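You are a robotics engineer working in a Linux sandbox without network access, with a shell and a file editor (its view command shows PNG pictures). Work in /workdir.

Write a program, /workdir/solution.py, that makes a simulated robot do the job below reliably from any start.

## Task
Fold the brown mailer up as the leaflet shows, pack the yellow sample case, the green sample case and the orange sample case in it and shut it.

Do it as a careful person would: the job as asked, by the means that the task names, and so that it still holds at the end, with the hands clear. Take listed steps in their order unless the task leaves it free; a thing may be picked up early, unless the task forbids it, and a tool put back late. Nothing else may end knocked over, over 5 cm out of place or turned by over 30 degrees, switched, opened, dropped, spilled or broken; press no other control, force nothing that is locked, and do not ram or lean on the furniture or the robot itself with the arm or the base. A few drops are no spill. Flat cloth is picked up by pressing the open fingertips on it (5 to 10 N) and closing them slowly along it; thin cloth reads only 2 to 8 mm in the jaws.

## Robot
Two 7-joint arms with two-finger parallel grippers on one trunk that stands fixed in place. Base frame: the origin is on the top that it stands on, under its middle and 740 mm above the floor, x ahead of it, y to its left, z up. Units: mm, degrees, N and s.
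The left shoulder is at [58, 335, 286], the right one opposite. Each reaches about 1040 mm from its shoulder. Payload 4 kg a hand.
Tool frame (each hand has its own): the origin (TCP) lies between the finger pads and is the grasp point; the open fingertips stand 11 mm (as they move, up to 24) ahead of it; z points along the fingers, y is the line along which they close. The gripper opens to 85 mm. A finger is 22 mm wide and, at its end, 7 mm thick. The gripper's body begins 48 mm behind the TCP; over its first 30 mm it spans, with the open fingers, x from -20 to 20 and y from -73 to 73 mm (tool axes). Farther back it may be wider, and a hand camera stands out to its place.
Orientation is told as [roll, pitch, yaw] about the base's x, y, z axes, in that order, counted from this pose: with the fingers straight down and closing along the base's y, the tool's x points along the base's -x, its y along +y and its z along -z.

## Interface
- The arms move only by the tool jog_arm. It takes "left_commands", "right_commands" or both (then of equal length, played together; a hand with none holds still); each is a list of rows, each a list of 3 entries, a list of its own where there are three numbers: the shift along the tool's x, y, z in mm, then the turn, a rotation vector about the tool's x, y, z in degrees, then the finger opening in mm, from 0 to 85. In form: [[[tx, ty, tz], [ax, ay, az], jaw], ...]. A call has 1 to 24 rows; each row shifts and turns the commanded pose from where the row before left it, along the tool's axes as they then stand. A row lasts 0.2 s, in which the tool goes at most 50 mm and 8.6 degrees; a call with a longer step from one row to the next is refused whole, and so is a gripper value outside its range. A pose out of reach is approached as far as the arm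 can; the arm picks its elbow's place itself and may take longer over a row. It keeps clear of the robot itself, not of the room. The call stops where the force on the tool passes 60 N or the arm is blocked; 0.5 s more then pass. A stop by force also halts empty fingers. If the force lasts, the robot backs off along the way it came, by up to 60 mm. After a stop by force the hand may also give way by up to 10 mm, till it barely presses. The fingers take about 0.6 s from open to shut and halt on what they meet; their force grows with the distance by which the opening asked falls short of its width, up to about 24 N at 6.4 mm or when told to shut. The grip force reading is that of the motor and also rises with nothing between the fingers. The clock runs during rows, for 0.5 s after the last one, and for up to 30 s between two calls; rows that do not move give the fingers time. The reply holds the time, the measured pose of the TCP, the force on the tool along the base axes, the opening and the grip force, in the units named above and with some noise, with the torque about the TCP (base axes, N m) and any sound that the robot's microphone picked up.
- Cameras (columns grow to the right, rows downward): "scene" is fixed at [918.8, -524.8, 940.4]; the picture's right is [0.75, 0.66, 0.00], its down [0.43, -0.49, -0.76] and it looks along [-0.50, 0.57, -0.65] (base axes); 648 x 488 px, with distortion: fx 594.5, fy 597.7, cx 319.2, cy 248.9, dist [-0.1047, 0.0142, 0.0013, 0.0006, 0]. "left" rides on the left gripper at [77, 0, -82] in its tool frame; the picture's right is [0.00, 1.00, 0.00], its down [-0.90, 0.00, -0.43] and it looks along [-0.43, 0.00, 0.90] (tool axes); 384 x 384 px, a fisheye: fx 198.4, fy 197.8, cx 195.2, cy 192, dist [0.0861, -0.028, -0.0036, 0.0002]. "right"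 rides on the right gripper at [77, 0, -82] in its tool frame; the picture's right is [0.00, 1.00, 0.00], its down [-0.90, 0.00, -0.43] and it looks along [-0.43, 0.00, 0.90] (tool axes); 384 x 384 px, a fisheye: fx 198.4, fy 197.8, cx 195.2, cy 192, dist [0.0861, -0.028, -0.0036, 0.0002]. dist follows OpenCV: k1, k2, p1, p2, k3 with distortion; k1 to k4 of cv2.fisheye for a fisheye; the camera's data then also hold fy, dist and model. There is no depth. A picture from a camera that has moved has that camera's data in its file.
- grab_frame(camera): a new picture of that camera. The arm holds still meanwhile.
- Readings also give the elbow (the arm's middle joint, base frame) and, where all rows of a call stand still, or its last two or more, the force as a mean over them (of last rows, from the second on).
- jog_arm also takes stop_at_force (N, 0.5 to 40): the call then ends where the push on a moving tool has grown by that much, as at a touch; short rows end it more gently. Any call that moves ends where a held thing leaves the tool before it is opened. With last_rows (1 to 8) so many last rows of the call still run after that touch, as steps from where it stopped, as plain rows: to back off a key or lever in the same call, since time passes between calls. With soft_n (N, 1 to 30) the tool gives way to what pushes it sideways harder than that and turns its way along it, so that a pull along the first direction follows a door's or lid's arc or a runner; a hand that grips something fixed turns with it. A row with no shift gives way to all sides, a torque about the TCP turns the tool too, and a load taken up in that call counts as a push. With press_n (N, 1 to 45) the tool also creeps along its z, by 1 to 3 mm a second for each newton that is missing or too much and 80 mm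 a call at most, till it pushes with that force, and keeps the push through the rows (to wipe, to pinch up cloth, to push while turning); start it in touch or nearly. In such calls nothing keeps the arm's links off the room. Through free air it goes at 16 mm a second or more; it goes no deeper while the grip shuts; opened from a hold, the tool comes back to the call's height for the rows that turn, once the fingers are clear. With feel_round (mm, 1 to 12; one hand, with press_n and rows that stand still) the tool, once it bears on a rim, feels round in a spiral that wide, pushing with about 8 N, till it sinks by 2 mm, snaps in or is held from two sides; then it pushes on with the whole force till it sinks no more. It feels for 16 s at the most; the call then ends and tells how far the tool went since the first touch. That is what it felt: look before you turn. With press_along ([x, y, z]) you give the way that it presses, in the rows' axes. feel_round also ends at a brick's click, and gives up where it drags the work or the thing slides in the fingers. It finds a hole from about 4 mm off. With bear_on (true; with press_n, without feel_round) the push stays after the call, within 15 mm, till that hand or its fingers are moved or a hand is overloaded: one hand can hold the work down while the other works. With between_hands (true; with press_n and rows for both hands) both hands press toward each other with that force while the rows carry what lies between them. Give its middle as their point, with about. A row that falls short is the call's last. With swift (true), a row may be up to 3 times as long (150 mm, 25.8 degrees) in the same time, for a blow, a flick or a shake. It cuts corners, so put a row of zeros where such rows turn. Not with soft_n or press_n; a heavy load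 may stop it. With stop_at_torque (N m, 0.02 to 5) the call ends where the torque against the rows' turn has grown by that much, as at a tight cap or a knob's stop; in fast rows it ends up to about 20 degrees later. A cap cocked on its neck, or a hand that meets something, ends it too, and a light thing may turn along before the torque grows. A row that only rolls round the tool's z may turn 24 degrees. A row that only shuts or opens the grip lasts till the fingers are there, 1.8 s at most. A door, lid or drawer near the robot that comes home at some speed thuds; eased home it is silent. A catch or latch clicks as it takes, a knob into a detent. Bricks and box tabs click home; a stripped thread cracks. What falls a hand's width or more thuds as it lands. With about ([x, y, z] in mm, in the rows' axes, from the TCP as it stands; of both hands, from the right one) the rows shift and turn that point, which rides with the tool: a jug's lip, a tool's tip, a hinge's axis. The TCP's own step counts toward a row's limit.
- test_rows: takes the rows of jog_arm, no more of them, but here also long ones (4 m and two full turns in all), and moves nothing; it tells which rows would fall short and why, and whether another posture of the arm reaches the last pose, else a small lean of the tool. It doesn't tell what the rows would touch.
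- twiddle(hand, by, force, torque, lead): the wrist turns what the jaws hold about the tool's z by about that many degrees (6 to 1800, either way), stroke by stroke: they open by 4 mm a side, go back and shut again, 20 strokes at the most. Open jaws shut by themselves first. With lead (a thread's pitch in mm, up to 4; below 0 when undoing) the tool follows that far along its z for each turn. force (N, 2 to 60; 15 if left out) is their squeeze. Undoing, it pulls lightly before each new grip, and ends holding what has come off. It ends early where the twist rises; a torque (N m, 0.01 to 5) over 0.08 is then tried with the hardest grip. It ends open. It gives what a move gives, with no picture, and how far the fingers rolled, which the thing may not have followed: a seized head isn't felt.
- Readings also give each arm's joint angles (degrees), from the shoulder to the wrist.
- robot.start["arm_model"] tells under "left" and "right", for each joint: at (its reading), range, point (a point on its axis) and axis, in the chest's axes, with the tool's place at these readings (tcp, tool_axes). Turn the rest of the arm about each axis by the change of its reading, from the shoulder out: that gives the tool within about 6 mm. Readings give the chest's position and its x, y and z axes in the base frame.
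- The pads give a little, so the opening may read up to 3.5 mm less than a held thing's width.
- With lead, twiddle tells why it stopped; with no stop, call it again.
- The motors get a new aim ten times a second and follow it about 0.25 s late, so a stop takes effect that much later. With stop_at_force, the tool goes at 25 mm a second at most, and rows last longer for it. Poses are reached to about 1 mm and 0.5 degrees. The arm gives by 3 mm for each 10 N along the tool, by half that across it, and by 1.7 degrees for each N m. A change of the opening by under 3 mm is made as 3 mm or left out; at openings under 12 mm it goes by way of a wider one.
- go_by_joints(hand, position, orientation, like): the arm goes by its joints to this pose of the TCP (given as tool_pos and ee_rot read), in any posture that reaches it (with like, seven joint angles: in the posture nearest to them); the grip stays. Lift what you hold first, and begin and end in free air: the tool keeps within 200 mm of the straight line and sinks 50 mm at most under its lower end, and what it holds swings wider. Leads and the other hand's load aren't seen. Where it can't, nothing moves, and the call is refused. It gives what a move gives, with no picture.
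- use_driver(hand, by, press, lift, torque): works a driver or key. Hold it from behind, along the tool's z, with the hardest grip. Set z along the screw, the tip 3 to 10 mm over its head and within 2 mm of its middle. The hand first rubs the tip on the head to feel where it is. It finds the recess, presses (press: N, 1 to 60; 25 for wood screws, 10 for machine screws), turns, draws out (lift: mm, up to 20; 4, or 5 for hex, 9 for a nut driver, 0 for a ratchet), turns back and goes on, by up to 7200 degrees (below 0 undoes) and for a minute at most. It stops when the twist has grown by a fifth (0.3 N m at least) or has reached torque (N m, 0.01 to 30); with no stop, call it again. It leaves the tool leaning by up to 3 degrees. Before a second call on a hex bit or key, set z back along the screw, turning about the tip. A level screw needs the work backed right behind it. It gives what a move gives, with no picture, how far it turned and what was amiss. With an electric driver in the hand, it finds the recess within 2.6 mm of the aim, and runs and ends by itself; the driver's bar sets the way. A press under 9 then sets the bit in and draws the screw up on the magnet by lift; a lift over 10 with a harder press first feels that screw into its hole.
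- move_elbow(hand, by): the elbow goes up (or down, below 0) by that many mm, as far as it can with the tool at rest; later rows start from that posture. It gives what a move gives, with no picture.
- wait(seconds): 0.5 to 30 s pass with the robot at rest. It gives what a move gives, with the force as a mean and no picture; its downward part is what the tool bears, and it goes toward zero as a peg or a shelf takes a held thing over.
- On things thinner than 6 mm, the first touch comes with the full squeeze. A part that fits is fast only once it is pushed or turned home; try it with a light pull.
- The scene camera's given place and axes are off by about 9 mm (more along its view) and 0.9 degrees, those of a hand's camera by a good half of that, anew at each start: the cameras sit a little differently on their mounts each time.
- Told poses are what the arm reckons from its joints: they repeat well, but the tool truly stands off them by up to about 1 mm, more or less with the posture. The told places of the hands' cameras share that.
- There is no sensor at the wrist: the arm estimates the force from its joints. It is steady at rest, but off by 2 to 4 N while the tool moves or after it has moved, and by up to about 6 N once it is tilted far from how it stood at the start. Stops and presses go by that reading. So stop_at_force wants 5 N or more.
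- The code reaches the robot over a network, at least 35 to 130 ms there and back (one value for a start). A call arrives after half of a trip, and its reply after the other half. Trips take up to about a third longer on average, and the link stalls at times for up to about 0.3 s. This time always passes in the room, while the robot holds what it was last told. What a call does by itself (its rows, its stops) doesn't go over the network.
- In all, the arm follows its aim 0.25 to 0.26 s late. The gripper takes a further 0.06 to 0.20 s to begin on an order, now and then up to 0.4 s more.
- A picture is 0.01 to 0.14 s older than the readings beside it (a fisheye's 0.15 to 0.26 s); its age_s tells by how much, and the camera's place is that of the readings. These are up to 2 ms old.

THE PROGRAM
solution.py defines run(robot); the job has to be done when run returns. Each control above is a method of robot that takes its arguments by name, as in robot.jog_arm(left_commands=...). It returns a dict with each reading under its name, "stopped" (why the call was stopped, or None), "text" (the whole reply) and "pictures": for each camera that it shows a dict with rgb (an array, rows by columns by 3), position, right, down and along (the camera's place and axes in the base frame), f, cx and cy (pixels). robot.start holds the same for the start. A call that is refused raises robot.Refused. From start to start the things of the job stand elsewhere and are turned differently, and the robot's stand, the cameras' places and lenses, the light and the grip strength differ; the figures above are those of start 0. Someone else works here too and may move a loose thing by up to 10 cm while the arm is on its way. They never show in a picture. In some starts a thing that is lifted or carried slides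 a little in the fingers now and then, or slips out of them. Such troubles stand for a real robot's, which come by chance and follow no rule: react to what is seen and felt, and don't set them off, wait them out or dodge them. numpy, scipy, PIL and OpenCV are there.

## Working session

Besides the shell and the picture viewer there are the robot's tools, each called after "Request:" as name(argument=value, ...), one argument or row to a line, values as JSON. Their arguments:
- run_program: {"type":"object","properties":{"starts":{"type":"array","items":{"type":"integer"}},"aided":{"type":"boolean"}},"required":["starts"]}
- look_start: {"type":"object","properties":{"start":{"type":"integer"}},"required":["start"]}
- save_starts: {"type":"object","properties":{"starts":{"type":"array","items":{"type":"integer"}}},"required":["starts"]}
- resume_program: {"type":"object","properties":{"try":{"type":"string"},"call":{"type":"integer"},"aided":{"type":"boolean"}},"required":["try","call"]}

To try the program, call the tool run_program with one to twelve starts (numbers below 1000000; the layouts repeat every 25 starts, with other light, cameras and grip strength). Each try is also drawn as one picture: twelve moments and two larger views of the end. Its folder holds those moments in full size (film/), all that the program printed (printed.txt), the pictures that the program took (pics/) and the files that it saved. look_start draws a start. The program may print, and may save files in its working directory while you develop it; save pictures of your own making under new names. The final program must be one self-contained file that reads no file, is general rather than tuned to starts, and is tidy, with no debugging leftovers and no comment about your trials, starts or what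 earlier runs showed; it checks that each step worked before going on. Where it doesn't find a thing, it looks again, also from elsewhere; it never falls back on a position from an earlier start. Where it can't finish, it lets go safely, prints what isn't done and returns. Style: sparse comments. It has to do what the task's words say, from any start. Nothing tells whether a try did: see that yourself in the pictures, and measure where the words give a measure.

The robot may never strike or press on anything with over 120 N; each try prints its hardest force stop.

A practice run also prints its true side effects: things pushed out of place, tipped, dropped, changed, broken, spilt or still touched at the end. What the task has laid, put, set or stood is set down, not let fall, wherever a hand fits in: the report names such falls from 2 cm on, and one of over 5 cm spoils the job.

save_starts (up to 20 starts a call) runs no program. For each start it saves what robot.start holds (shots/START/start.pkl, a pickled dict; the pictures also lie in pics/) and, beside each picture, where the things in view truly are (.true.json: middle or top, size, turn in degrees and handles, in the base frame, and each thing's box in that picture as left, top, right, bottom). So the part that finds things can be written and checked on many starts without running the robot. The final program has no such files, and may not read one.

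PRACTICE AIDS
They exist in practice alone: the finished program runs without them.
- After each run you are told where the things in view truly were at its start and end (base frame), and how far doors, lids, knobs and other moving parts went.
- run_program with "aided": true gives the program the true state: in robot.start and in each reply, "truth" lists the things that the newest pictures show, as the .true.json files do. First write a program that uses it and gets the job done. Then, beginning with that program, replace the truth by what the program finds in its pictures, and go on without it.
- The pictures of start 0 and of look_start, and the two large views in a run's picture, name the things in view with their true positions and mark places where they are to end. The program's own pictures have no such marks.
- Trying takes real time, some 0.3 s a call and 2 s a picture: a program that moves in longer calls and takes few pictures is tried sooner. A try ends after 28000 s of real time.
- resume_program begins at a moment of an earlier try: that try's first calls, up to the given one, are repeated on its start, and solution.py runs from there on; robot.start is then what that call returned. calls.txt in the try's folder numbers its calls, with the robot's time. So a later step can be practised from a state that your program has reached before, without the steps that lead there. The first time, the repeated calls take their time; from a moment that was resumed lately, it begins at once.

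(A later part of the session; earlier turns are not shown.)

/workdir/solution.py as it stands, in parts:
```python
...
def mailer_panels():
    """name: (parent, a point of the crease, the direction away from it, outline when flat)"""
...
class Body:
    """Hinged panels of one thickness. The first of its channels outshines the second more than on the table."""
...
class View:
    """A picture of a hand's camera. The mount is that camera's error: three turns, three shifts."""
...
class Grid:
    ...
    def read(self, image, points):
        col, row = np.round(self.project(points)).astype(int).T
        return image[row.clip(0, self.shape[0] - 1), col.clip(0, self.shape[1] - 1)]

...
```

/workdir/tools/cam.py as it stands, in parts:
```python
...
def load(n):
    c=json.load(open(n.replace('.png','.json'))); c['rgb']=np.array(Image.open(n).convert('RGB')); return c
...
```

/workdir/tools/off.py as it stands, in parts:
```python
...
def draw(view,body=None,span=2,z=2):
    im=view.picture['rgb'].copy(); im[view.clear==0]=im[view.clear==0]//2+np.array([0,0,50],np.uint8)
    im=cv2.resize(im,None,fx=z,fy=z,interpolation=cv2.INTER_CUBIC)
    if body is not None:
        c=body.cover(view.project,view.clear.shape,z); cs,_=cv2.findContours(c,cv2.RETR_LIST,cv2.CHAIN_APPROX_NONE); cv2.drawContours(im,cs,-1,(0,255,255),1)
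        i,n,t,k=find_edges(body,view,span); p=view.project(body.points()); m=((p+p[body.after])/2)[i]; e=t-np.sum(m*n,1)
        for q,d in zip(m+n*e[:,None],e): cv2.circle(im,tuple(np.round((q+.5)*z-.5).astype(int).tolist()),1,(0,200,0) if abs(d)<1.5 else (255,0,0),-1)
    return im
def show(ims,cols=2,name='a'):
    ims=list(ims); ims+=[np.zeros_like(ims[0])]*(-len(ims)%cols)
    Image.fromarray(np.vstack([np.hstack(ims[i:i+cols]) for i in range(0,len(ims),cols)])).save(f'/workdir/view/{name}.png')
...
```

```bash
cd /workdir; cat src/3_folds.py; cat tools/build.py; cat tools/devhook.py; cat tools/off.py
```

```text
# ---------------------------------------------------------------- finger paths, by a crease's angle

def arc(pose, start, end, every=8):
    return [pose(a) for a in np.linspace(start, end, max(2, int(abs(end - start) / every) + 1))]


def against(point, normal, yaw, lean):
    """The shut fingers against the face of a panel that passes through the point."""
    normal = np.array(normal, float)
    x, y, z = normal @ axes(at(0, 0, 0, yaw, lean, 0))
    depth = max(11 * abs(x) + thick * abs(y) + up * z for thick, up in ((6.5, 0), (10, 14), (13, 26)))
    return at(*(point + normal * (depth + 1.5)), yaw, lean, 0)


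def under(crease, length, angle, lean, overlap, half):
    """Distance and height of a leaning fingertip that carries the free edge of a panel."""
    slope = max(angle, 90 - lean)
    return (crease + length * cosd(angle) + 1.5 * sind(angle) - overlap * cosd(slope) + half * cosd(lean),
            1.5 + length * sind(angle) - 1.5 * cosd(angle) - overlap * sind(slope) - half * sind(lean))


def pressing(f, r, yaw, lean, jaw, depth):
    x, y, _ = np.abs(axes(at(0, 0, 0, yaw, lean, jaw))[2])
    return at(f, r, 3 + 11 * x + (jaw / 2 + 5) * y - depth, yaw, lean, jaw)


def raised(pose, by):
    return pose + [0, 0, by, 0, 0, 0, 0]


def under_floor(a):
    f, z = under(-54, 171.8, a, 45, 15, 11)
    return at(f, 35, z)


def under_front(a):
    lean = np.interp(a, [45, 100], [45, 28])
    f, z = under(54, 63.8, a, lean, 14, 11)
    return at(f, 35, z, lean=(lean, 0))


def behind_wing(a):
    lean = np.interp(a, [100, 120], [10, 0])
    f, z = under(54, 159, a, lean, 28, 7)
    return at(-f, np.interp(a, [122, 140], [-110, -75]), z, lean=(-lean, 0))


def behind_back(a, up=48):
    return against((-54 - up * cosd(a), -72, 1.5 + up * sind(a)), (-sind(a), 0, -cosd(a)), 90, (0, 0))


def on_front(hand, a, jaw):
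    return at(54 + 40 * cosd(a), hand * 35, 1.5 + 38.5 * sind(a), hand * 270, (90 - a, hand * 30), jaw)


def on_back_ear(s, a):
    lean = np.interp(a, [0, 60, 120], [21, 22, 18]), s * np.interp(a, [20, 60, 140], [46, 42, 5])
    z, back = np.interp(a, [60, 150], [32, 38]), np.interp(a, [0, 160], [84, 72])
    return against((-54 - z * cosd(back) + 31 * sind(a), s * (95 + 31 * cosd(a)), z), (-cosd(a), s * sind(a), 0),
                   s * np.interp(a, [50, 120], [270, 180]), lean)


def on_front_ear(s, a):
    return against((54 - 30 * sind(a), s * (95 + 30 * cosd(a)), 40), (cosd(a), s * sind(a), 0), s * 180, (5, s * 10))


def tilting(s, a):
    """The hold on the front wall that tips the mailer so that side s comes off the table."""
    r, z = rot2(a) @ [63, 40]
    return at(54, s * (r - 98), z, lean=(0, -s * (30 + a)))


def under_side(s, a):
    r, z = under(98, 131, a, 45, 14, 6.5)
    return at(0, s * r, z, s * 180, (10, s * 45), 0)


def over_side(s, a):
    """One finger rolls the inner wall in while the other keeps the outer wall up."""
    top = min(a * 0.8, 97)
    lean = np.interp(a, [0, 45, 90, 140], [45, 18, 12, 0])
    normal, across = np.array([cosd(a), sind(a)]), np.array([cosd(lean), -sind(lean)])
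    pad = np.array([98 - 6.5 * sind(top), 65 + 6.5 * cosd(top)]) + 1.5 * normal
    pad += np.interp(a, [20, 70, 115, 160], [48, 34, 34, 58]) * np.array([-normal[1], normal[0]])
    pad += across * 6.5 * np.clip(0.5 + 2 * normal @ across, 0, 1)
    jaw = min(np.interp(a, [15, 50], [0, 60]), (np.interp(a, [90, 130], [109, 100]) - pad[0]) / across[0])
    r, z = pad + across * jaw / 2
    return at(0, s * r, z, s * 180, (10, s * lean), jaw)


def on_wing(s, a):
    lean = np.interp(a, [0, 60, 150], [16, 22, 26]), s * np.interp(a, [20, 70, 120, 160], [54, 44, 30, 10])
    point = -54 + 38 * sind(a) + np.interp(a, [0, 90, 170], [4, 0, -4]), s * (87 + 38 * cosd(a)), 106
    return against(point, (-cosd(a), s * sind(a), 0), s * np.interp(a, [60, 140], [270, 180]), lean)


def on_flap(a, jaw=0):
    upright, crease, turn = at(-54, 61, 211, 90, (0, 75), jaw), np.array([-54, 0, 169.5]), rot3([0, a, 0])
    return pose_from(turn @ (upright[:3] - crease) + crease, turn @ axes(upright), upright)


def on_lid(a):
    """The rear finger leads the lid down; the front one bends the flap in behind the front wall."""
    crease = np.array([-54 + np.interp(a, [25, 50, 64, 80], [0, -5, -5, 0]), 64.5])
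    lid = np.array([sind(a), cosd(a)])
    lean = np.interp(a, [15, 50, 64, 84], [0, 22, 32, 0])
    across = np.array([cosd(lean), -sind(lean)])
    jaw = np.interp(a, [64, 70], [39, 60])
    if a <= 64:
        slope = np.interp(a, [-2, 5, 25, 40, 50, 58, 64], [46, 73, 107, 145, 169, 175, 177])
        flap = np.array([sind(slope), cosd(slope)])
        pad = crease + 105 * lid + np.interp(a, [0, 40], [32, 35]) * flap + 1.5 * np.array([-flap[1], flap[0]])
        f, z = pad - across * jaw / 2
    else:
        f, z = crease + np.interp(a, [64, 90], [75, 80]) * lid + 1.5 * np.array([-lid[1], lid[0]]) + across * jaw / 2
    return at(f, 0, z, 270, (lean, 0), jaw)

# build.py final | build.py [truth] [quiet] [until=N] [from=RUN:STEP]
import sys,glob,pickle,base64,zlib
src=''.join(open(f).read() for f in sorted(glob.glob('/workdir/src/[0-9]_*.py')))
A=sys.argv[1:]; o=dict(a.split('=') for a in A if '=' in a)
if 'final' not in A:
    st=None
    if 'from' in o:
        r,i=o['from'].split(':'); d=glob.glob(f'/workdir/runs/{int(r):03d}_*')[0]; b=pickle.load(open(d+'/dev.pkl','rb'))['states'][int(i)]
        st=base64.b64encode(zlib.compress(b)).decode(); print('resume',d.split('/')[-1],'call',pickle.loads(b)['calls'])
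    src+=open('/workdir/tools/devhook.py').read()+f"TRUE_FRAME={'truth' in A}; LOUD={'quiet' not in A}; UNTIL={o.get('until',99)}; STATE={st!r}\n"
    if 'extra' in o: src+=open(o['extra']).read()
compile(src,'solution.py','exec'); open('/workdir/solution.py','w').write(src)


# ================= development hooks
import pickle, base64, time as _time, traceback
SHORT={'front wall':'front','back wall':'back','lid':'lid','tuck flap':'flap'}
for s_,c_ in ((-1,'left'),(1,'right')):
    for n_,k_ in (('front ear','front ear'),('back ear','back ear'),('outer wall','outer'),('wall top','top'),('inner wall','inner'),('lid wing','wing')): SHORT[c_+' '+n_]=(k_,s_)
def sn(k): return k[0].upper() if k in('front','back','lid') else 'T' if k=='flap' else ''.join(w[0] for w in k[0].split())+'+-'[k[1]<0]
def fm(v,n=1): return ' '.join(f'{x:.{n}f}' for x in v)
class Dev:
    calls=0; box=None; ang={}; fresh={}; cases={}; views=[]; log=[]; t=0; tilt=0
class Spy:
    def __init__(s,r): s.r=r; s.start=r.start; s.Refused=r.Refused; s.note(r.start)
    def note(s,r):
        Dev.t=r.get('time',Dev.t); fresh={}
        for t in r.get('truth',[]):
            if t['name']=='brown mailer': Dev.box=np.array([*t['centre'][:2],wrap(t['yaw']-90)]); Dev.tilt=t['tilt']
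            if t['name'].startswith('brown mailer ') and 'now' in t: fresh[SHORT[t['name'][13:]]]=t['now']
            if t['name'].endswith('sample case') and 'centre' in t and not t['name'].startswith('goal'): Dev.cases[t['name'].split()[0]]=np.array([*t['centre'][:2],t['yaw'],t['centre'][2],t['tilt']])
        Dev.ang.update(fresh); Dev.fresh=fresh or Dev.fresh
    def __getattr__(s,n):
        def f(**k):
            r=getattr(s.r,n)(**k); Dev.calls+=1; s.note(r)
            extra=[l for l in r['text'].split('\n') if l and not l.startswith(('time','left_','right_','chest','left joints','right joints','stopped','heard'))]
            if n=='test_rows': note(f'test {r["text"][:300]!r}')
            elif r.get('stopped') or (extra and n=='jog_arm'): say(f'  call {Dev.calls} {str(r.get("stopped"))[:110]} {" / ".join(extra)[:160]}')
            if n in('jog_arm','go_by_joints'):
                note(f'{Dev.calls} {Dev.t:.0f}s '+' '.join(f"{h[0]}({fm(r[h+'_tool_pos'],0)}) F({fm(r[h+'_contact_force'],0)}) g{r[h+'_finger_gap']:.0f}" for h in HANDS.values() if h+'_commands' in k or k.get('hand')==h)+f" {r.get('heard') or ''} | "+state())
            return r
        return f
def state(): return '' if Dev.box is None else f'{fm(Dev.box,0)} t{Dev.tilt} '+' '.join(f'{sn(k)}={v:.0f}' for k,v in sorted(Dev.fresh.items(),key=lambda p:sn(p[0])) if abs(v)>1.4)
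def note(t): Dev.log.append(t)
def say(t): note(t); (print if LOUD else len)(t)
_view,_fit,_loc,_pick=Job.view,fit,Job.locate_case,Job.pick
def view(s,h):
    v=_view(s,h); v.n=len(Dev.views)
    Dev.views.append(dict(picture=v.picture,hand=h,own=s.arms.aim[h],other=s.arms.aim[-h],box=Dev.box,ang=dict(Dev.ang),cases=dict(Dev.cases),step=Dev.step,call=Dev.calls,guess=(s.mailer.frame.copy(),dict(s.mailer.angles)),mount=s.mounts[h].copy())); return v
Job.view=view
def fit(body,views,hinges=(),mounts=(),**k):
    q=_fit(body,views,hinges,mounts,**k)
    if 'lid' in body.panels:
        e=f'err {fm(wrap(body.frame-Dev.box))} t{Dev.tilt}' if Dev.box is not None else fm(body.frame)
        say(f'  fit v{views[0].n} q={q:.2f} {e} '+' '.join(f'{sn(k)}={body.angles[k]:.0f}/{Dev.ang.get(k,0):.0f}' for k in hinges)+''.join(' m('+fm(m)+')' for m in mounts))
        if TRUE_FRAME and Dev.box is not None and not mounts:
            body.frame=Dev.box.copy(); body.angles.update({k:Dev.ang.get(k,0) for k in hinges}); return 1
    return q
def loc(s,c,views,grid):
    r=_loc(s,c,views,grid); t=Dev.cases.get(c)
    say(f'  {c} v{views[0].n} '+('None' if r is None else fm(r) if t is None else f'err {fm(r[:2]-t[:2])} {wrap(2*(r[2]-t[2]))/2:.1f}')+('' if t is None else f' true {fm(t,0)}'))
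    if TRUE_FRAME and t is not None: return t[:3].copy()
    return r
Job.locate_case=loc
def pick(s,c):
    r=_pick(s,c); say(f'  picked {c} {r} gap {r and s.arms.gap(r[0])}'); return r
Job.pick=pick
KEEP=('mounts','cases','packed','holder','work','bare','clutter')
def run(robot):
    job=Job(Spy(robot)); states={}; on=STATE is None; last=None
    if STATE:
        import zlib; st=pickle.loads(zlib.decompress(base64.b64decode(STATE))); Dev.calls=st['calls']; Dev.ang={**st['ang'],**Dev.ang}
        for k in KEEP: setattr(job,k,st[k])
        job.arms.aim,job.arms.frame,job.mailer.frame,job.mailer.angles=st['rest']
    try:
        for i,(name,step) in enumerate(job.steps()):
            if not on and i<st['index']: continue
            if i>UNTIL: break
            Dev.step=last=name; t0=_time.process_time()
            states[i]=pickle.dumps(dict({k:getattr(job,k) for k in KEEP},index=i,calls=Dev.calls,ang=Dev.ang,rest=(job.arms.aim,job.arms.frame,job.mailer.frame,job.mailer.angles)))
            note(f'== {i} {name} from call {Dev.calls}')
            r=DO(job,name,step); say(f'{i} {name}: {r} {Dev.t:.0f}s cpu {_time.process_time()-t0:.0f} | {state()}')
        else: print('DONE')
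    except Exception as e:
        print('END in',last,repr(e)[:300]); note(traceback.format_exc())
        try: robot.grab_frame(camera='scene')
        except Exception: pass
    open('log.txt','w').write('\n'.join(Dev.log)+'\n'); pickle.dump(dict(states=states,views=Dev.views),open('dev.pkl','wb'))
def DO(job,name,step): return step()
import sys,glob,json,time,pickle,numpy as np,cv2
from PIL import Image
for f in sorted(glob.glob('/workdir/src/[0-9]_*.py')): exec(compile(open(f).read(),f,'exec'))
sys.path.insert(0,'/workdir/tools')
from layouts import things
class Fake:
    def __init__(s,st): s.start=st
def start_views(n):
    st=pickle.load(open(f'/workdir/shots/{n}/start.pkl','rb')); a=Arms(Fake(st))
    return [View(st['pictures'][HANDS[h]],np.zeros(6),a.aim[h],a.aim[-h]) for h in HANDS]
def draw(view,body=None,span=2,z=2):
    im=view.picture['rgb'].copy(); im[view.clear==0]=im[view.clear==0]//2+np.array([0,0,50],np.uint8)
    im=cv2.resize(im,None,fx=z,fy=z,interpolation=cv2.INTER_CUBIC)
    if body is not None:
        c=body.cover(view.project,view.clear.shape,z); cs,_=cv2.findContours(c,cv2.RETR_LIST,cv2.CHAIN_APPROX_NONE); cv2.drawContours(im,cs,-1,(0,255,255),1)
        i,n,t,k=find_edges(body,view,span); p=view.project(body.points()); m=((p+p[body.after])/2)[i]; e=t-np.sum(m*n,1)
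        for q,d in zip(m+n*e[:,None],e): cv2.circle(im,tuple(np.round((q+.5)*z-.5).astype(int).tolist()),1,(0,200,0) if abs(d)<1.5 else (255,0,0),-1)
    return im
def show(ims,cols=2,name='a'):
    ims=list(ims); ims+=[np.zeros_like(ims[0])]*(-len(ims)%cols)
    Image.fromarray(np.vstack([np.hstack(ims[i:i+cols]) for i in range(0,len(ims),cols)])).save(f'/workdir/view/{name}.png')
def fm(v,n=1): return ' '.join(f'{x:.{n}f}' for x in v)
```

```bash
cd /workdir; cat src/4_job.py
```

```text
# ---------------------------------------------------------------- the job

def pair(name, angle):
    return {(name, s): angle for s in HANDS}


def side_angles(s):
    return {("outer", s): 90, ("top", s): 82, ("inner", s): 97}


def case_pose(hand, frame, grasp, z=0, slack=16):
    """The hand over a case that lies in this frame; it leans toward a quarter of the case."""
    quarter, lean, yaw = grasp
    jaw = min(85, (76 if quarter % 180 else 46) + slack)
    pose = in_base(frame + [0, 0, quarter], at(3 - 0.3 * lean, 0, z + 4 + 11 * sind(lean), yaw, (lean, 0), jaw))
    outward = atand(*wrist(hand, pose)[1::-1])
    pose[3] = hand * 180 + outward + wrap(pose[3] - 180 - outward)
    return pose


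def fits_mailer(grasp):
    return grasp[0] % 180 == 0 and grasp[1] <= 30 and grasp[2] == 180


GRASPS = sorted(((quarter, lean, yaw) for quarter in (0, 180, 90, 270) for lean in range(10, 46, 5) for yaw in (180, 0)),
                key=lambda g: g[1] + 25 * (not fits_mailer(g)) + 5 * (g[0] % 180 > 0) + 20 * (g[2] == 0))


class Job:
    def __init__(self, robot):
        self.robot, self.arms = robot, Arms(robot)
        self.mounts = {hand: np.zeros(6) for hand in HANDS}
        self.mailer = Body(mailer_panels(), 3, [1, 2])
        self.cases, self.packed = {}, []
        self.holder = self.work = self.bare = self.clutter = None

    # ------------------------------------------------------------ looking

    def view(self, hand):
        name = HANDS[hand]
        picture = self.arms.call("grab_frame", camera=name)["pictures"][name]
        return View(picture, self.mounts[hand], self.arms.aim[hand], self.arms.aim[-hand])

    def views_from(self, ways):
        self.arms.move(ways, dwell=2)
        return [self.view(hand) for hand in ways]

    def look_round(self, attempt=0):
        self.arms.frame = BASE
        views = []
        for x, y, yaw in ((320, 170, 180), (190, 200, 270)):
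            views += self.views_from({hand: [at(x, 85 + hand * (y + 60 * attempt), 260, hand * yaw, (0, 0), 0)]
                                      for hand in HANDS})
        return views

    def inspect(self, expected=None, limits=None):
        """Finds the mailer and its loose panels again; tells whether the named creases are within limits."""
        arms, mailer = self.arms, self.mailer
        hands = [hand for hand in HANDS if hand != self.holder]
        angles = {**mailer.angles, **(expected or {})}
        locked = angles.get(("outer", RIGHT), 0) > 45
        hinges = [] if locked else ["front", "back"]
        hinges += [name for name in ("lid", "flap") if angles.get("back", 0) > 45]
        hinges += [name for name in limits or {} if name not in hinges]
        start = mailer.frame
        for attempt in range(3):
            arms.frame = start
            views = self.views_from({hand: [at(40, hand * 200, 200, lean=(5, hand * 20)),
                                            at(-50 + 30 * attempt, hand * 200, 230 + 20 * attempt,
                                               hand * 180, (0, hand * 20), 0)] for hand in hands})
            mailer.frame, mailer.angles = start, dict(angles)
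            overlay(mailer, views, hinges)
            if fit(mailer, views, hinges) > 0.6:
                arms.frame = mailer.frame
                return all(low <= mailer.angles[name] <= high for name, (low, high) in (limits or {}).items())
        raise Failed("the mailer does not look as it should")

    def locate_case(self, colour, views, grid):
        frame, score = find_case(colour, views, grid)
        if score < 0.8:
            return None
        case = Body({"case": (None, None, None, rectangle(-38, 38, -23, 23))}, 17, CASES[colour][0])
        case.frame = frame
        return case.frame if fit(case, views, spans=(5, 3)) > 0.5 else frame

    def search_case(self, colour, views=None):
        for attempt in range(3):
            views = views or self.look_round(attempt)
            frame = self.locate_case(colour, views, Grid(-100, 480, -460, 600, 4))
            if frame is not None:
                self.cases[colour] = frame
                return
            views = None
        raise Failed(f"the {colour} case is not to be seen")

    def survey(self):
        arms, mailer = self.arms, self.mailer
        arms.move({hand: [at(430, 90 + hand * 240, 300, jaw=0)] for hand in HANDS})
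        for hand in HANDS:
            arms.swing(hand, at(400, 90 + hand * 220, 280, hand * 180, (0, 0), 0))
        for attempt in range(3):
            views = self.look_round(attempt)
            if not find_blank(mailer, views):
                continue
            arms.frame = mailer.frame
            if abs(mailer.frame[2]) > 60:
                raise Failed("the blank's front does not face a table edge that the arms can work at")
            close = self.views_from({hand: [at(40, hand * 120, 150, hand * 180, (10, 0), 0)] for hand in HANDS})
            if fit(mailer, views + close, mounts=list(self.mounts.values())) < 0.8:
                continue
            edge = find_table_edge(views, mailer.frame)
            if edge is not None:
                break
        else:
            raise Failed("the blank or the table's edge is not to be seen")
        self.work = np.array([*place(edge, [-72, place(inverse(edge), [330, 90])[1]]), edge[2]])
        for colour in CASES:
            self.search_case(colour, views)
        odd = TABLE.mosaic(views, lambda tint: np.hypot(tint[..., 0], tint[..., 1]) > 0.16, 0) > 0.3
        known = mailer.cover(TABLE.project, TABLE.shape)
        for frame in self.cases.values():
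            known |= self.footprint(frame)
        inland = -place(inverse(edge), TABLE.xy)[..., 0]
        odd &= (inland > 0) & ~(cv2.dilate(known, np.ones((9, 9), np.uint8)) > 0)
        self.clutter = cv2.morphologyEx(odd.astype(np.uint8), cv2.MORPH_OPEN, np.ones((2, 2), np.uint8)) > 0
        seen = TABLE.mosaic(views, lambda tint: np.ones(tint.shape[:2]), 0) > 0.5
        self.bare = seen & (inland > 0) & ~self.clutter

    # ------------------------------------------------------------ cases

    @staticmethod
    def footprint(frame):
        return (np.abs(place(inverse(frame), TABLE.xy)) < [40, 25]).all(-1).astype(np.uint8)

    def heights(self, colour):
        """How high all but this case stands on each cell, with some room around it."""
        heights = self.clutter * 65.0
        for other, frame in self.cases.items():
            if other != colour:
                heights[self.footprint(frame) > 0] = 22
        for x, y, radius, top in ((58, 335, 46, 400), (58, -335, 46, 400), (0, 0, 25, 900), (0, 0, 58, 110)):
            heights = np.maximum(heights, top * (np.linalg.norm(TABLE.xy - [x, y], axis=-1) < radius))
        points = self.mailer.points()
        points = points[points[:, 2] > 12]
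        col, row = np.round(TABLE.project(points)).astype(int).T
        np.maximum.at(heights, (row.clip(0, TABLE.shape[0] - 1), col.clip(0, TABLE.shape[1] - 1)), points[:, 2] + 8)
        return cv2.dilate(heights, cv2.getStructuringElement(cv2.MORPH_ELLIPSE, (5, 5)))

    @staticmethod
    def has_room(heights, pose):
        points = np.vstack(gripper_parts(pose))
        return (points[:, 2] > TABLE.read(heights, points)).all()

    def can_grasp(self, heights, hand, frame, grasp):
        pose = case_pose(hand, frame, grasp)
        twist = pose[3] - hand * 180 - atand(*wrist(hand, pose)[1::-1])
        return abs(twist) < 150 and in_reach(hand, pose) and self.has_room(heights, pose)

    def pick(self, colour):
        """Lifts the case a little; gives the hand and the grasp, or None if the case lies in the mailer."""
        arms, barred = self.arms, []
        for _ in range(8):
            frame, heights = self.cases[colour], self.heights(colour)
            if self.in_mailer(frame):
                return None
            hand = LEFT if frame[1] > self.work[1] - 20 else RIGHT
            grasp = next((g for g in GRASPS if g not in barred and self.can_grasp(heights, hand, frame, g)), None)
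            if grasp is None:
                raise Failed(f"there is no room to grasp the {colour} case")
            arms.frame = BASE
            arms.move({h: [at(z=280), at(380, 90 + h * 240, 280)] for h in HANDS if h != hand})
            arms.go(hand, at(z=max(280, arms.now(hand)[2])))
            try:
                arms.swing(hand, case_pose(hand, frame, grasp, 270))
            except self.robot.Refused:
                barred.append(grasp)
                continue
            if not arms.can_go(hand, case_pose(hand, frame, grasp, 100), case_pose(hand, frame, grasp)):
                barred.append(grasp)
                continue
            views = self.views_from({hand: [case_pose(hand, frame, grasp, 100)]})
            x, y, _ = frame
            seen = self.locate_case(colour, views, Grid(x - 170, x + 170, y - 170, y + 170, 2))
            if seen is not None:
                seen[2] = frame[2] + wrap(2 * (seen[2] - frame[2])) / 2
                self.cases[colour] = seen
                if np.abs(seen - frame).max() > 12:
                    barred = []
                    continue
                if self.close_on(hand, seen, grasp):
                    return hand, grasp
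            self.lose(hand, colour)
        raise Failed(f"the {colour} case could not be picked up")

    def close_on(self, hand, frame, grasp):
        arms = self.arms
        arms.go(hand, case_pose(hand, frame, grasp, 24))
        if not arms.go(hand, case_pose(hand, frame, grasp), step=5, touch=12):
            return False
        arms.go(hand, case_pose(hand, frame, grasp, 0, -10), dwell=3)
        return self.holds(hand, grasp) and self.carry(hand, grasp, case_pose(hand, frame, grasp, 40, -10))

    def holds(self, hand, grasp):
        return abs(self.arms.gap(hand) - (76 if grasp[0] % 180 else 46)) < 5

    def lose(self, hand, colour):
        self.arms.go(hand, at(jaw=max(self.arms.now(hand)[6], 58)), dwell=2)
        self.arms.go(hand, at(z=280))
        self.straighten(hand)
        self.search_case(colour)

    def straighten(self, hand):
        self.arms.frame = self.work
        self.arms.go(hand, at(z=280, jaw=0))
        self.arms.swing(hand, at(20, hand * 220, 280, hand * 180, (0, 0), 0))

    def in_mailer(self, frame):
        return self.mailer.angles.get("front", 0) > 45 and (np.abs(place(inverse(self.mailer.frame), frame[:2])) < [54, 92]).all()

    def carry(self, hand, grasp, *way):
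        return self.arms.go(hand, *way, step=25, turn=6, carrying=True) and self.holds(hand, grasp)

    def set_down(self, hand, frame, grasp):
        arms = self.arms
        arms.go(hand, case_pose(hand, frame, grasp, 0.5, -10), step=5, touch=12, carrying=True)
        if not self.holds(hand, grasp):
            return False
        arms.go(hand, at(jaw=case_pose(hand, frame, grasp, 0, 6)[6]), dwell=2)
        arms.go(hand, raised(arms.now(hand), 30), step=10)
        return True

    def set_aside(self, colour, hand, grasp, zone):
        """Puts the held case on the nearest free spot outside the zone from which it can be packed."""
        arms, start, heights = self.arms, self.cases[colour], self.heights(colour)
        room = cv2.distanceTransform((self.bare & (heights == 0) & (zone == 0)).astype(np.uint8), cv2.DIST_L2, 5)
        spots = TABLE.xy[::4, ::4][(room[::4, ::4] * TABLE.cell > 52) & (np.abs(TABLE.xy[::4, ::4, 1]) < 460)]
        here = arms.aim[hand]
        for spot in sorted(spots, key=lambda p: np.linalg.norm(p - start[:2]) - 0.5 * p[0]):
            for turn in (0, 30, -30, 60, -60, 90, -90):
                frame = np.array([*spot, start[2] + turn])
                over = case_pose(hand, frame, grasp, 40, -10)
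                if (self.can_grasp(heights, hand, frame, grasp)
                        and any(self.can_grasp(heights, hand, frame, (q, lean, 180)) for q in (0, 180) for lean in (10, 15))
                        and all(self.has_room(heights, here + (over - here) * t) for t in np.linspace(0, 1, 8))
                        and arms.can_go(hand, over, raised(over, -40))):
                    if self.carry(hand, grasp, over) and self.set_down(hand, frame, grasp):
                        self.cases[colour] = frame
                        arms.go(hand, at(z=280))
                    else:
                        self.lose(hand, colour)
                    return
        self.set_down(hand, start, grasp)
        raise Failed(f"there is no free spot for the {colour} case")

    def work_zone(self):
        """Where the blank passes on its way to the table's edge, and where the hands will work."""
        start = self.mailer.frame
        f, r = np.moveaxis(place(inverse(self.work), TABLE.xy), -1, 0)
        zone = (np.hypot(f + 54, np.maximum(np.abs(r) - 142, 0)) < 70).astype(np.uint8)
        for t in np.linspace(0, 1, 12):
            self.mailer.frame = start + (self.work - start) * t
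            zone |= self.mailer.cover(TABLE.project, TABLE.shape)
        self.mailer.frame = start
        return cv2.dilate(zone, np.ones((5, 5), np.uint8))

    def clear_table(self):
        zone = self.work_zone()
        for _ in range(7):
            colour = next((c for c, frame in self.cases.items() if (self.footprint(frame) & zone).any()), None)
            if colour is None:
                return
            hand, grasp = self.pick(colour)
            self.set_aside(colour, hand, grasp, zone)
            self.straighten(hand)
        raise Failed("a case stays in the way")

    def pack(self, colour):
        """Lays the case in the middle; the first two are then pushed to the sides."""
        arms, slot = self.arms, (LEFT, RIGHT, 0)[len(self.packed)]
        for _ in range(6):
            held = self.pick(colour)
            if held is None:
                break
            hand, grasp = held
            if not fits_mailer(grasp):
                zone = cv2.dilate(self.mailer.cover(TABLE.project, TABLE.shape), np.ones((21, 21), np.uint8))
                self.set_aside(colour, hand, grasp, zone)
            elif self.lay_in(colour, hand, grasp, slot):
                break
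        else:
            raise Failed(f"the {colour} case could not be packed")
        self.packed.append(colour)

    def lay_in(self, colour, hand, grasp, slot):
        arms, box, heights = self.arms, self.mailer.frame, self.heights(colour)
        goal = np.array([*place(box, [-4, 16 * slot]), box[2] - grasp[0]])
        here, over = arms.aim[hand], case_pose(hand, goal, grasp, 80, -10)
        beside = in_base(box, in_base(inverse(box), over) + [10, hand * 210, 0, 0, 0, 0, 0])
        rise = next((z for z in (0, 40, 80, 120) if all(
            self.has_room(heights, raised(here + (beside - here) * t, z)) for t in np.linspace(0, 1, 10))), 160)
        way = raised(here, rise), raised(beside, rise), beside, over
        if not (self.carry(hand, grasp, *way) and self.set_down(hand, goal, grasp)):
            self.lose(hand, colour)
            return False
        arms.frame = box
        views = self.views_from({hand: [at(z=100), at(-10, 0, 130, lean=(10, 0), jaw=0)]})
        x, y, _ = box
        seen = self.locate_case(colour, views, Grid(x - 130, x + 130, y - 130, y + 130, 2))
        if seen is None or not self.in_mailer(seen):
            self.lose(hand, colour)
            return False
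        self.cases[colour] = seen
        if slot:
            f, r = place(inverse(box), seen[:2])
            arms.go(hand, at(f, np.clip(r - slot * 38, -35, 35), 90), at(z=35))
            arms.go(hand, at(z=10), step=5, touch=10)
            arms.go(hand, at(r=slot * 27), step=5, dwell=1)
            arms.go(hand, at(r=slot * 22))
            self.cases[colour] = np.array([*place(box, [f, slot * 56.5]), box[2]])
        arms.go(hand, at(z=110), at(30, hand * 200, 180))
        self.straighten(hand)
        return True

    # ------------------------------------------------------------ folding

    def press(self, hand, *pose):
        pose = pressing(*pose)
        self.arms.go(hand, at(pose[0], pose[1], 50, pose[3], pose[4:6], pose[6]), raised(pose, 12))
        self.arms.go(hand, pose, step=4, dwell=2)

    def find_flat(self):
        for attempt in range(3):
            self.arms.frame = self.mailer.frame
            views = self.views_from({hand: [at(z=150), at(-30, hand * 120, 150 + 50 * attempt, hand * 180, (10, 0), 0)]
                                     for hand in HANDS})
            overlay(self.mailer, views, [])
            if fit(self.mailer, views) > 0.7:
                self.arms.frame = self.mailer.frame
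                return
        raise Failed("the blank is not to be seen")

    def drag_to_edge(self):
        arms = self.arms
        for _ in range(8):
            self.find_flat()
            start = self.mailer.frame
            error = self.work - start
            way = np.linalg.norm(error[:2])
            if way < 4 and abs(error[2]) < 1.5:
                return
            end = start + error * min(1.12 + 4 / (way + 1.7 * abs(error[2])), 130 / (way + 1.7 * abs(error[2])))
            for f, lean in ((0, 10), (30, 10), (30, 20), (50, 25), (70, 25), (80, 35)):
                poses = {hand: pressing(f, hand * 100, hand * 180, (lean, 0), 50, 9) for hand in HANDS}
                if all(in_reach(hand, in_base(start, pose)) for hand, pose in poses.items()):
                    break
            arms.move({hand: [raised(pose, 60), raised(pose, 14)] for hand, pose in poses.items()})
            arms.move({hand: [pose] for hand, pose in poses.items()}, step=5, dwell=2)
            arms.frame = end
            arms.move({hand: [pose] for hand, pose in poses.items()}, step=10, dwell=1)
            arms.move({hand: [raised(pose, 25)] for hand, pose in poses.items()})
            self.mailer.frame = start + (end - start) / 1.12
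        raise Failed("the blank does not slide to the table's edge")

    def loosen_back(self):
        """Swings the floor up about the back crease, which then keeps the lid off the table."""
        arms = self.arms
        arms.go(LEFT, at(160, 130, 80))
        self.press(RIGHT, -88, 0, -90, (-15, 0), 0, 8)
        arms.go(LEFT, at(165, 35, 30, 180, (45, 0), 0), at(150, 35, -28), under_floor(-3))
        arms.go(LEFT, *arc(under_floor, -3, 30), *arc(under_floor, 30, 82), step=15, dwell=20)
        arms.go(LEFT, *arc(under_floor, 82, 30), step=15)
        arms.go(LEFT, at(135), at(z=180), at(20, 35, 180, lean=(15, 0)))
        arms.go(RIGHT, at(z=30), at(-90, -150, 200, lean=(0, 0)))
        arms.go(LEFT, *arc(lambda a: at(-54 + 150 * cosd(a), 35, 8 + 150 * sind(a)), 62, 0), step=10)
        arms.go(LEFT, at(z=60))
        return self.inspect({"back": 38}, {"back": (22, 55)})

    def fold_front(self):
        arms = self.arms
        arms.move({LEFT: [at(160, 130, 60)], RIGHT: [at(-20, -30, 160, -90, (0, 0))]})
        self.press(RIGHT, -12, 0, -90, (-20, 0), 0, 8)
        arms.go(LEFT, at(165, 35, 30, 180, (45, 0), 0), at(150, 35, -28), under_front(-6))
        arms.go(LEFT, *arc(under_front, -6, 60), *arc(under_front, 60, 148), step=10, dwell=22)
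        arms.go(LEFT, *arc(under_front, 148, 70), at(130, 35, 70), step=10)
        arms.move({LEFT: [at(z=120)], RIGHT: [at(z=160)]})
        return self.inspect({"front": 85}, {"front": (65, 110)})

    def fold_back(self):
        arms, start = self.arms, self.mailer.angles["back"] - 5
        arms.go(RIGHT, at(80, -180, 120, -270, (0, -28), 70))
        self.press(RIGHT, 0, -180, -270, (0, -28), 70, 5)
        first = behind_wing(start)
        arms.go(LEFT, at(60, 0, 200, 90, (0, 0)), at(-150, -112, 200), at(first[0] - 8, -112, 170, lean=(-10, 0)),
                at(z=first[2]))
        arms.go(LEFT, *arc(behind_wing, start, 110, 5), *arc(behind_wing, 110, 140, 5), step=15)
        arms.go(LEFT, behind_back(138, 110), behind_back(138, 75), behind_back(140, 50), step=10)
        arms.go(LEFT, *arc(behind_back, 140, 167, 4), dwell=22)
        arms.go(LEFT, *arc(behind_back, 167, 135, 5), behind_back(130, 120), step=10)
        arms.go(LEFT, *arc(behind_wing, 125, 75, 5), step=15)
        arms.go(LEFT, at(z=270), at(20, 150, 270, 180, (0, 0)))
        arms.go(RIGHT, at(z=100))
        return self.inspect({"back": 92, "front": 66, **pair("back ear", -33)}, {"back": (72, 110), "front": (50, 110)})

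    def hold(self, hand):
        """Pinches the front wall, which squares the mailer to the hand, and slides it back to its place."""
        arms = self.arms
        if self.holder == hand:
            return
        if self.holder:
            self.let_go()
            self.inspect()
        for _ in range(3):
            pose = on_front(hand, 76, 44)
            arms.go(hand, at(60, hand * 150, 170), pose + [17, 0, 70, 0, 0, 0, 0], pose)
            arms.go(hand, at(jaw=0), dwell=3)
            arms.go(hand, on_front(hand, 90, 0), turn=4, dwell=1)
            self.holder = hand
            if 1.5 < arms.gap(hand) < 7:
                break
            self.let_go()
            self.inspect()
        else:
            raise Failed("the front wall could not be held")
        self.mailer.angles["front"] = 90
        if (np.abs(self.work - arms.frame) > [15, 20, 5]).any():
            arms.frame = self.mailer.frame = self.work
            arms.go(hand, on_front(hand, 90, 0), step=10, turn=2, dwell=1)
            self.inspect()

    def let_go(self):
        hand, self.holder = self.holder, None
        self.arms.go(hand, on_front(hand, 84, 0), at(jaw=36), dwell=2)
        self.arms.go(hand, at(75, z=130))

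    def fold_ears(self, s):
        arms = self.arms
        self.hold(-s)
        pose = on_back_ear(s, 0) - [32, 0, 0, 0, 0, 0, 0]
        arms.go(s, at(-20, s * 190, 130, pose[3], (20, s * 30), 0), at(pose[0], s * 190, 110),
                at(r=s * 140, z=70, lean=pose[4:6]), pose)
        for ear, start in ((on_back_ear, 0), (on_front_ear, -20)):
            path = partial(ear, s)
            if start:
                arms.go(s, raised(path(start), 50), path(start))
            arms.go(s, *arc(path, start, 60), *arc(path, 60, 165), step=10, dwell=22)
            arms.go(s, *arc(path, 165, 70), at(25 if start else -25, s * 135, 45), at(z=90), step=15)
        return self.inspect({("back ear", s): 92, ("front ear", s): 92, "back": 78},
                            {("back ear", s): (50, 140), ("front ear", s): (50, 140)})

    def square_back(self, s):
        """The inner wall only passes the back wall while that stands upright."""
        def push(a):
            f, z = under(54, 159, a, 10, 28, 7)
            return at(-f, s * 110, z, s * 270, (-10, 0), 0)

        arms, pose = self.arms, push(55)
        arms.go(s, at(-20, s * 220, 170, s * 270, (0, 0), 0), at(pose[0], s * 200, 170, lean=(-10, 0)), at(z=pose[2]), pose)
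        arms.go(s, *arc(push, 55, 92, 5), step=15, dwell=10)
        arms.go(s, *arc(push, 92, 65, 5), at(r=s * 220), step=15)
        return self.inspect({"back": 88}, {"back": (80, 98)})

    def fold_side(self, s):
        arms = self.arms
        self.hold(-s)
        pose = under_side(s, 25)
        arms.move({s: [at(0, s * 265, 110, s * 180, (10, s * 45), 0)], -s: [tilting(s, 12)]}, turn=4)
        arms.go(s, pose + [0, s * 35, -4, 0, 0, 0, 0], pose, step=20)
        arms.go(-s, tilting(s, 0), turn=3)
        arms.go(s, *arc(partial(under_side, s), 25, 85), step=15)
        arms.heard = ""
        arms.go(s, *arc(partial(over_side, s), 5, 90), *arc(partial(over_side, s), 90, 160), step=10)
        for _ in range(3):
            arms.go(s, at(0, s * 89, 9, jaw=20), at(0, s * 94.5, 9, jaw=0), step=3, dwell=5)
            arms.go(s, at(jaw=26), at(z=85))
            arms.go(s, at(0, s * 94, 76, lean=(10, 0), jaw=0), dwell=2)
            arms.go(s, at(z=61), step=3, dwell=2)
            arms.go(s, at(z=110))
            if "click" in arms.heard:
                return self.inspect({**side_angles(s), "back": 89}, {("outer", s): (75, 105)})
            break
        return False

    def fold_wing(self, s):
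        arms, path = self.arms, partial(on_wing, s)
        self.hold(-s)
        pose = path(0) - [16, 0, 0, 0, 0, 0, 0]
        arms.go(s, at(0, s * 190, 150, s * 270, (16, s * 35), 0), at(pose[0], s * 175, 120, lean=pose[4:6]), pose)
        arms.go(s, *arc(path, 0, 60), *arc(path, 60, 165), step=10, dwell=22)
        arms.go(s, *arc(path, 165, 75), at(0, s * 150, 115), step=15)
        return self.inspect({("wing", s): 91}, {("wing", s): (75, 115)})

    def fold_flap(self):
        arms, pose = self.arms, on_flap(0, 44)
        self.hold(RIGHT)
        arms.go(LEFT, at(-10, 190, 200, 180, (0, 30)), pose + [0, 70, 19, 0, 0, 0, 0], pose)
        arms.go(LEFT, at(jaw=0), dwell=3)
        arms.go(LEFT, *arc(on_flap, 0, 50), *arc(on_flap, 50, 96), dwell=3)
        arms.go(LEFT, *arc(on_flap, 96, 58), at(jaw=26), dwell=2)
        pose = on_flap(58, 26)
        arms.go(LEFT, at(*(pose[:3] - 70 * axes(pose)[:, 2])), at(0, 200, 220, 180, (0, 30)))
        self.let_go()
        return self.inspect({"flap": 50}, {"flap": (35, 75)})

    def shut(self):
        arms, pose = self.arms, on_lid(-2)
        arms.go(RIGHT, at(20, -200, 240, lean=(0, 0), jaw=0))
        arms.swing(RIGHT, at(-110, -130, 200, 0, (-10, 0), 0))
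        arms.go(RIGHT, at(-100, 0, 130, 0, (-30, 0), 60), at(-90, z=52))
        arms.go(RIGHT, at(-65), step=5)
        arms.go(LEFT, at(20, 150, 250, 270, (0, 10), pose[6]), raised(pose, 40))
        arms.go(LEFT, *arc(on_lid, -2, 64, 3), *arc(on_lid, 64, 90, 3), step=8, turn=4)
        arms.go(LEFT, at(z=61), step=4, dwell=15)
        arms.go(LEFT, at(z=130), at(30, 150, 170))
        arms.go(RIGHT, at(-100), at(z=130), at(-110, -130, 200, lean=(-10, 0)))
        self.straighten(RIGHT)
        return self.inspect({"lid": 90, "flap": 90}, {"lid": (84, 96)})

    # ------------------------------------------------------------ all of it

    def steps(self):
        yield "look the table over", self.survey
        yield "move cases out of the way", self.clear_table
        yield "slide the blank to the table's edge", self.drag_to_edge
        yield "loosen the back crease", self.loosen_back
        yield "fold the front wall", self.fold_front
        yield "fold the back wall", self.fold_back
        for s in (LEFT, RIGHT):
            yield f"fold the {HANDS[s]} ears", partial(self.fold_ears, s)
        yield "square the back wall", partial(self.square_back, RIGHT)
        for s in (RIGHT, LEFT):
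            yield f"lock the {HANDS[s]} side wall", partial(self.fold_side, s)
        yield "let go", lambda: (self.let_go(), self.inspect())
        for colour in CASES:
            yield f"pack the {colour} case", partial(self.pack, colour)
        yield "look", self.inspect
        for s in (RIGHT, LEFT):
            yield f"fold the {HANDS[s]} wing", partial(self.fold_wing, s)
        yield "fold the tuck flap", self.fold_flap
        yield "shut the lid", self.shut


def run(robot):
    job = Job(robot)
    for name, step in job.steps():
        step()
```

```bash
cd /workdir; ls runs/046_start7; grep -n "^==" runs/046_start7/log.txt; sed -n '/^== 18/,$p' runs/046_start7/log.txt | cut -c1-260; ls start0 start0/pics; cat start0/pics/000_scene.json | head -50
```

```text
calls.txt
dev.pkl
film
film.png
log.txt
pics
printed.txt
solution.py
1:== 0 look the table over from call 0
13:== 1 move cases out of the way from call 12
15:== 2 slide the blank to the table's edge from call 12
35:== 3 loosen the back crease from call 31
51:== 4 fold the front wall from call 46
63:== 5 fold the back wall from call 57
82:== 6 fold the left ears from call 74
98:== 7 fold the right ears from call 88
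118:== 8 square the back wall from call 107
125:== 9 lock the right side wall from call 112
139:== 10 lock the left side wall from call 124
160:== 11 let go from call 144
166:== 12 pack the yellow case from call 149
193:== 13 pack the green case from call 173
236:== 14 pack the orange case from call 212
275:== 15 look from call 247
279:== 16 fold the right wing from call 250
291:== 17 fold the left wing from call 260
307:== 18 fold the tuck flap from call 275
318:== 19 shut the lid from call 285
== 18 fold the tuck flap from call 275
276 630s l(281 170 217) F(-1 1 -1) g44  | 335 89 0 t0 B=88 F=90 L=-3 be-=90 fe-=90 i-=98 o-=90 t-=82 w+=90 w-=89
277 631s l(280 173 218) F(-4 3 0) g3  | 339 89 -2 t0 B=88 F=90 L=-2 T=5 be-=90 fe-=90 i-=98 o-=90 t-=82 w+=90 w-=87
278 636s l(328 174 166) F(-1 4 -0) g3  | 337 90 -2 t1 F=90 T=98 be-=90 fe-=90 i-=98 o-=90 t+=87 t-=82 w+=90 w-=86
279 639s l(322 173 196) F(-1 2 -2) g26  | 335 89 0 t1 B=88 F=90 L=-2 T=55 be-=90 fe-=90 i-=98 o-=90 t-=82 w+=90 w-=87
280 642s l(335 301 242) F(-1 0 -2) g26  | 335 89 0 t1 B=88 F=90 L=-2 be-=90 fe+=90 fe-=90 i+=92 i-=98 o-=90 t-=82 w-=87
281 644s r(396 42 60) F(-2 -0 1) g36  | 337 89 2 t0 B=89 F=89 be-=90 fe+=90 fe-=90 i+=92 i-=98 o-=90 t-=82 w-=86
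282 645s r(412 42 150) F(-1 -0 0) g36  | 337 89 2 t0 B=89 F=89 T=50 be-=90 fe-=90 i-=98 o-=90 t-=82 w+=90 w-=86
283 649s l(286 297 253) F(-1 0 -1) g0 r(284 -120 253) F(-1 1 2) g0  | 337 89 2 t0 T=50 be+=90 be-=90 i+=92 o+=90 o-=90 t+=87 t-=82 w+=90 w-=86
  fit v43 q=0.99 err 1.1 -0.5 -0.3 t0 L=-1/-1 T=50/50
18 fold the tuck flap: True 649s cpu 2 | 337 89 2 t0 T=50 be+=90 be-=90 i+=92 o+=90 o-=90 t+=87 t-=82 w+=90 w-=86
== 19 shut the lid from call 285
286 652s r(364 -111 264) F(-2 -1 0) g0  | 337 89 2 t0 T=50 be+=90 i+=92 i-=98 o+=90 o-=90 t+=87 t-=82 w+=90 w-=86
287 660s r(227 -45 224) F(-0 -0 1) g0  | 337 89 2 t0 B=89 T=50 be-=90 fe-=90 i-=98 o-=90 t+=87 t-=82 w+=90 w-=86
288 662s r(237 85 69) F(-1 -2 0) g60  | 337 89 2 t0 B=89 T=50 be+=90 be-=90 i+=92 i-=98 t+=87 t-=82 w+=90 w-=86
289 664s r(262 86 69) F(-2 -1 1) g60  | 337 89 2 t0 B=89 T=50 be+=90 be-=90 i+=92 i-=98 t+=87 t-=82 w+=90 w-=86
290 668s l(282 86 257) F(-1 -0 -2) g39  | 337 89 2 t0 B=89 T=50 be+=90 be-=90 i+=92 i-=98 t+=87 t-=82 w+=90 w-=86
291 673s l(360 90 135) F(5 0 1) g40  | 333 89 2 t0 B=91 F=89 L=45 T=107 be+=90 be-=90 i+=92 t+=87 t-=82 w+=90 w-=88
292 678s l(391 90 94) F(-6 2 17) g65  | 344 89 2 t0 B=91 F=89 L=79 T=99 be+=90 fe+=90 fe-=90 t+=87 t-=82 w+=90 w-=89
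293 682s l(393 90 83) F(-1 -2 2) g66  | 364 89 2 t1 B=91 F=89 L=78 T=99 fe-=90 i+=92 i-=98 t+=87 t-=82 w+=90 w-=89
294 684s l(362 240 190) F(-1 -0 -3) g60  | 365 90 2 t0 B=91 L=78 be+=90 be-=90 i+=92 i-=98 o+=90 t+=87 t-=82 w+=90 w-=89
295 687s r(228 -45 218) F(-0 -1 0) g60  | 365 90 2 t0 F=89 L=78 T=99 be+=90 be-=90 fe+=90 i+=92 o+=90 t+=87 t-=82 w+=90
296 688s r(227 -45 303) F(-1 -1 1) g0  | 365 90 2 t0 B=91 F=89 L=78 T=99 be+=90 fe+=90 i+=92 o+=90 t+=87 w+=90 w-=89
297 696s r(347 -130 304) F(-0 0 -0) g0  | 365 90 2 t0 B=91 F=89 L=78 T=99 be+=90 fe+=90 i+=92 o+=90 t+=87 t-=82 w+=90
298 700s l(280 296 254) F(-2 -1 -3) g0 r(294 -121 253) F(0 -0 1) g0  | 365 90 2 t0 be+=90 be-=90 fe-=90 i+=92 i-=98 o+=90 o-=90 t+=87 t-=82 w+=90 w-=89
  fit v45 q=0.89 err 1.9 -0.4 0.1 t0 L=90/78 T=90/99
19 shut the lid: False 700s cpu 2 | 365 90 2 t0 be+=90 be-=90 fe-=90 i+=92 i-=98 o+=90 o-=90 t+=87 t-=82 w+=90 w-=89
start0:
pics

start0/pics:
000_left.json
000_left.png
000_right.json
000_right.png
000_scene.json
000_scene.png
{"position": [918.8, -524.8, 940.4], "right": [0.7528, 0.6582, 0.0], "down": [0.4275, -0.489, -0.7603], "along": [-0.5005, 0.5724, -0.6495], "f": 594.5, "cx": 319.2, "cy": 248.9, "fy": 597.7, "dist": [-0.1047, 0.0142, 0.0013, 0.0006, 0], "model": "radial", "age_s": 0.071}
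```

View /workdir/start0/pics/000_scene.png

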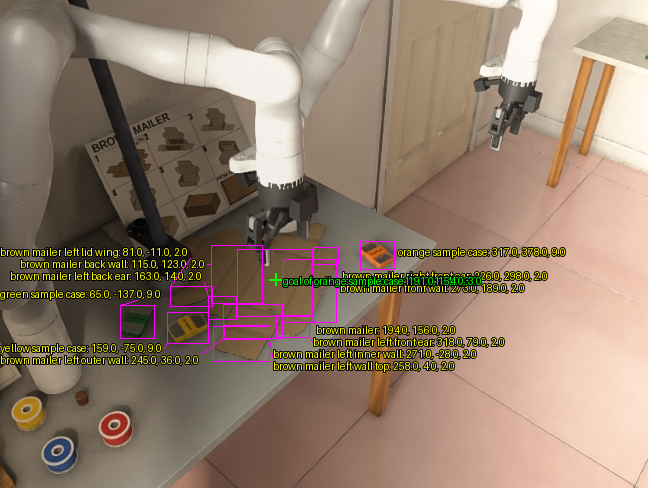

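View /workdir/runs/046_start7/film.png

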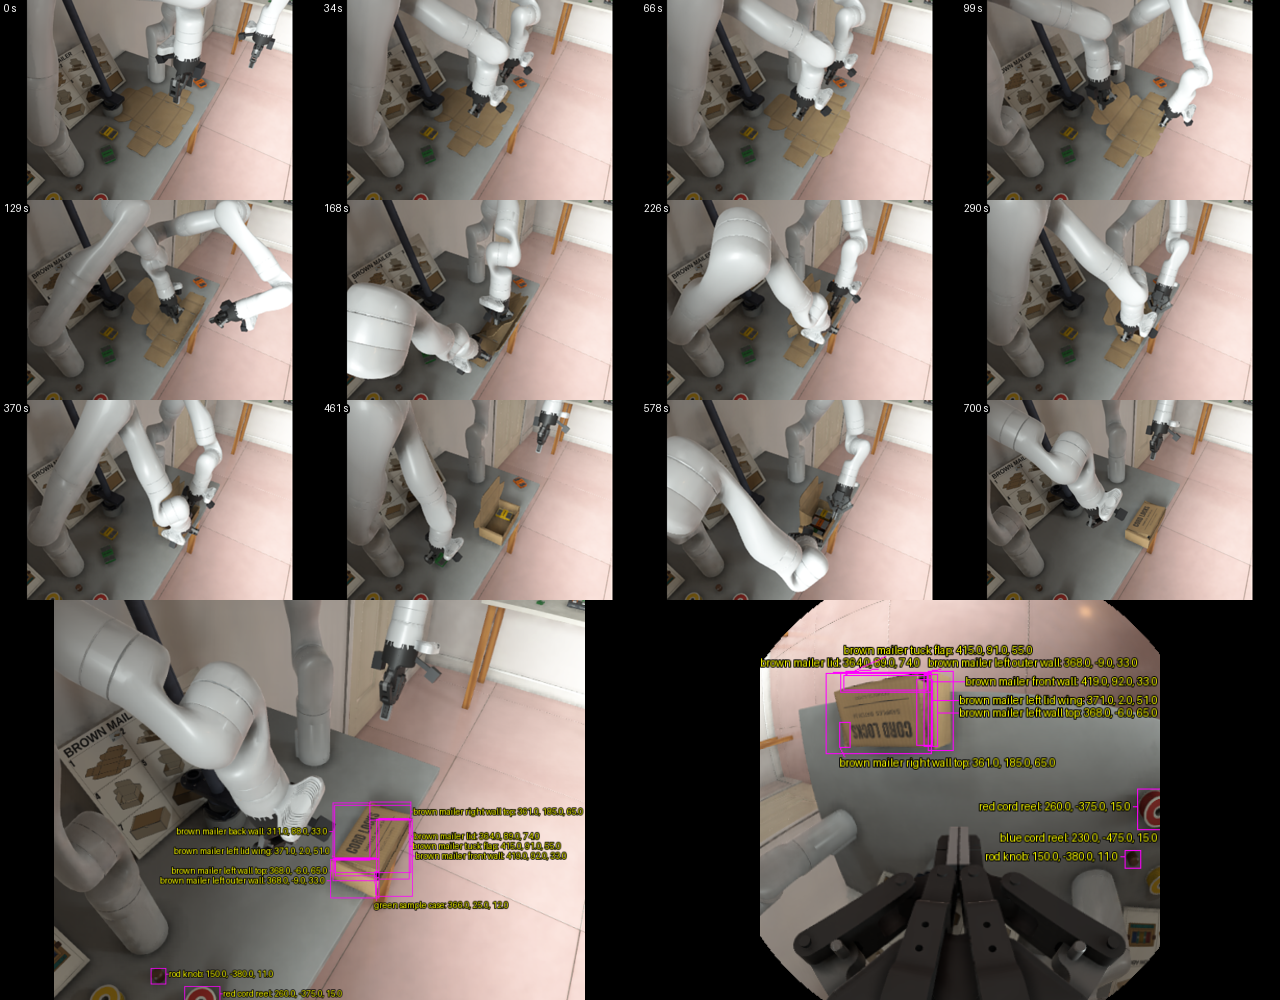

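```bash
cd /workdir; ls runs/046_start7/pics | tail -8; cat > /tmp/a.py <<'E'
exec(open('/workdir/tools/off.py').read())
D=pickle.load(open('/workdir/runs/046_start7/dev.pkl','rb'))
V=D['views']
ims=[]
for n in (43,44,45,46):
    d=V[n]; v=View(d['picture'],d['mount'],d['own'],d['other'])
    m=Body(mailer_panels(),3,[1,2]); m.frame=d['box']; m.angles=dict(d['ang'])
    ims.append(draw(v,m))
show(ims)
print(V[46]['ang'])
E
python3 /tmp/a.py
```

```text
327_left.json
327_left.png
328_right.json
328_right.png
343_left.json
343_left.png
344_right.json
344_right.png
{('front ear', -1): 89.5, 'front': 89.2, ('outer', -1): 89.6, ('top', -1): 81.8, ('inner', -1): 97.5, ('front ear', 1): 89.5, ('back ear', -1): 89.5, ('inner', 1): 92.4, 'back': 91.2, ('top', 1): 87.0, ('outer', 1): 89.6, ('back ear', 1): 89.5, ('wing', 1): 89.9, ('wing', -1): 88.9, 'lid': 78.5, 'flap': 99.2}
```

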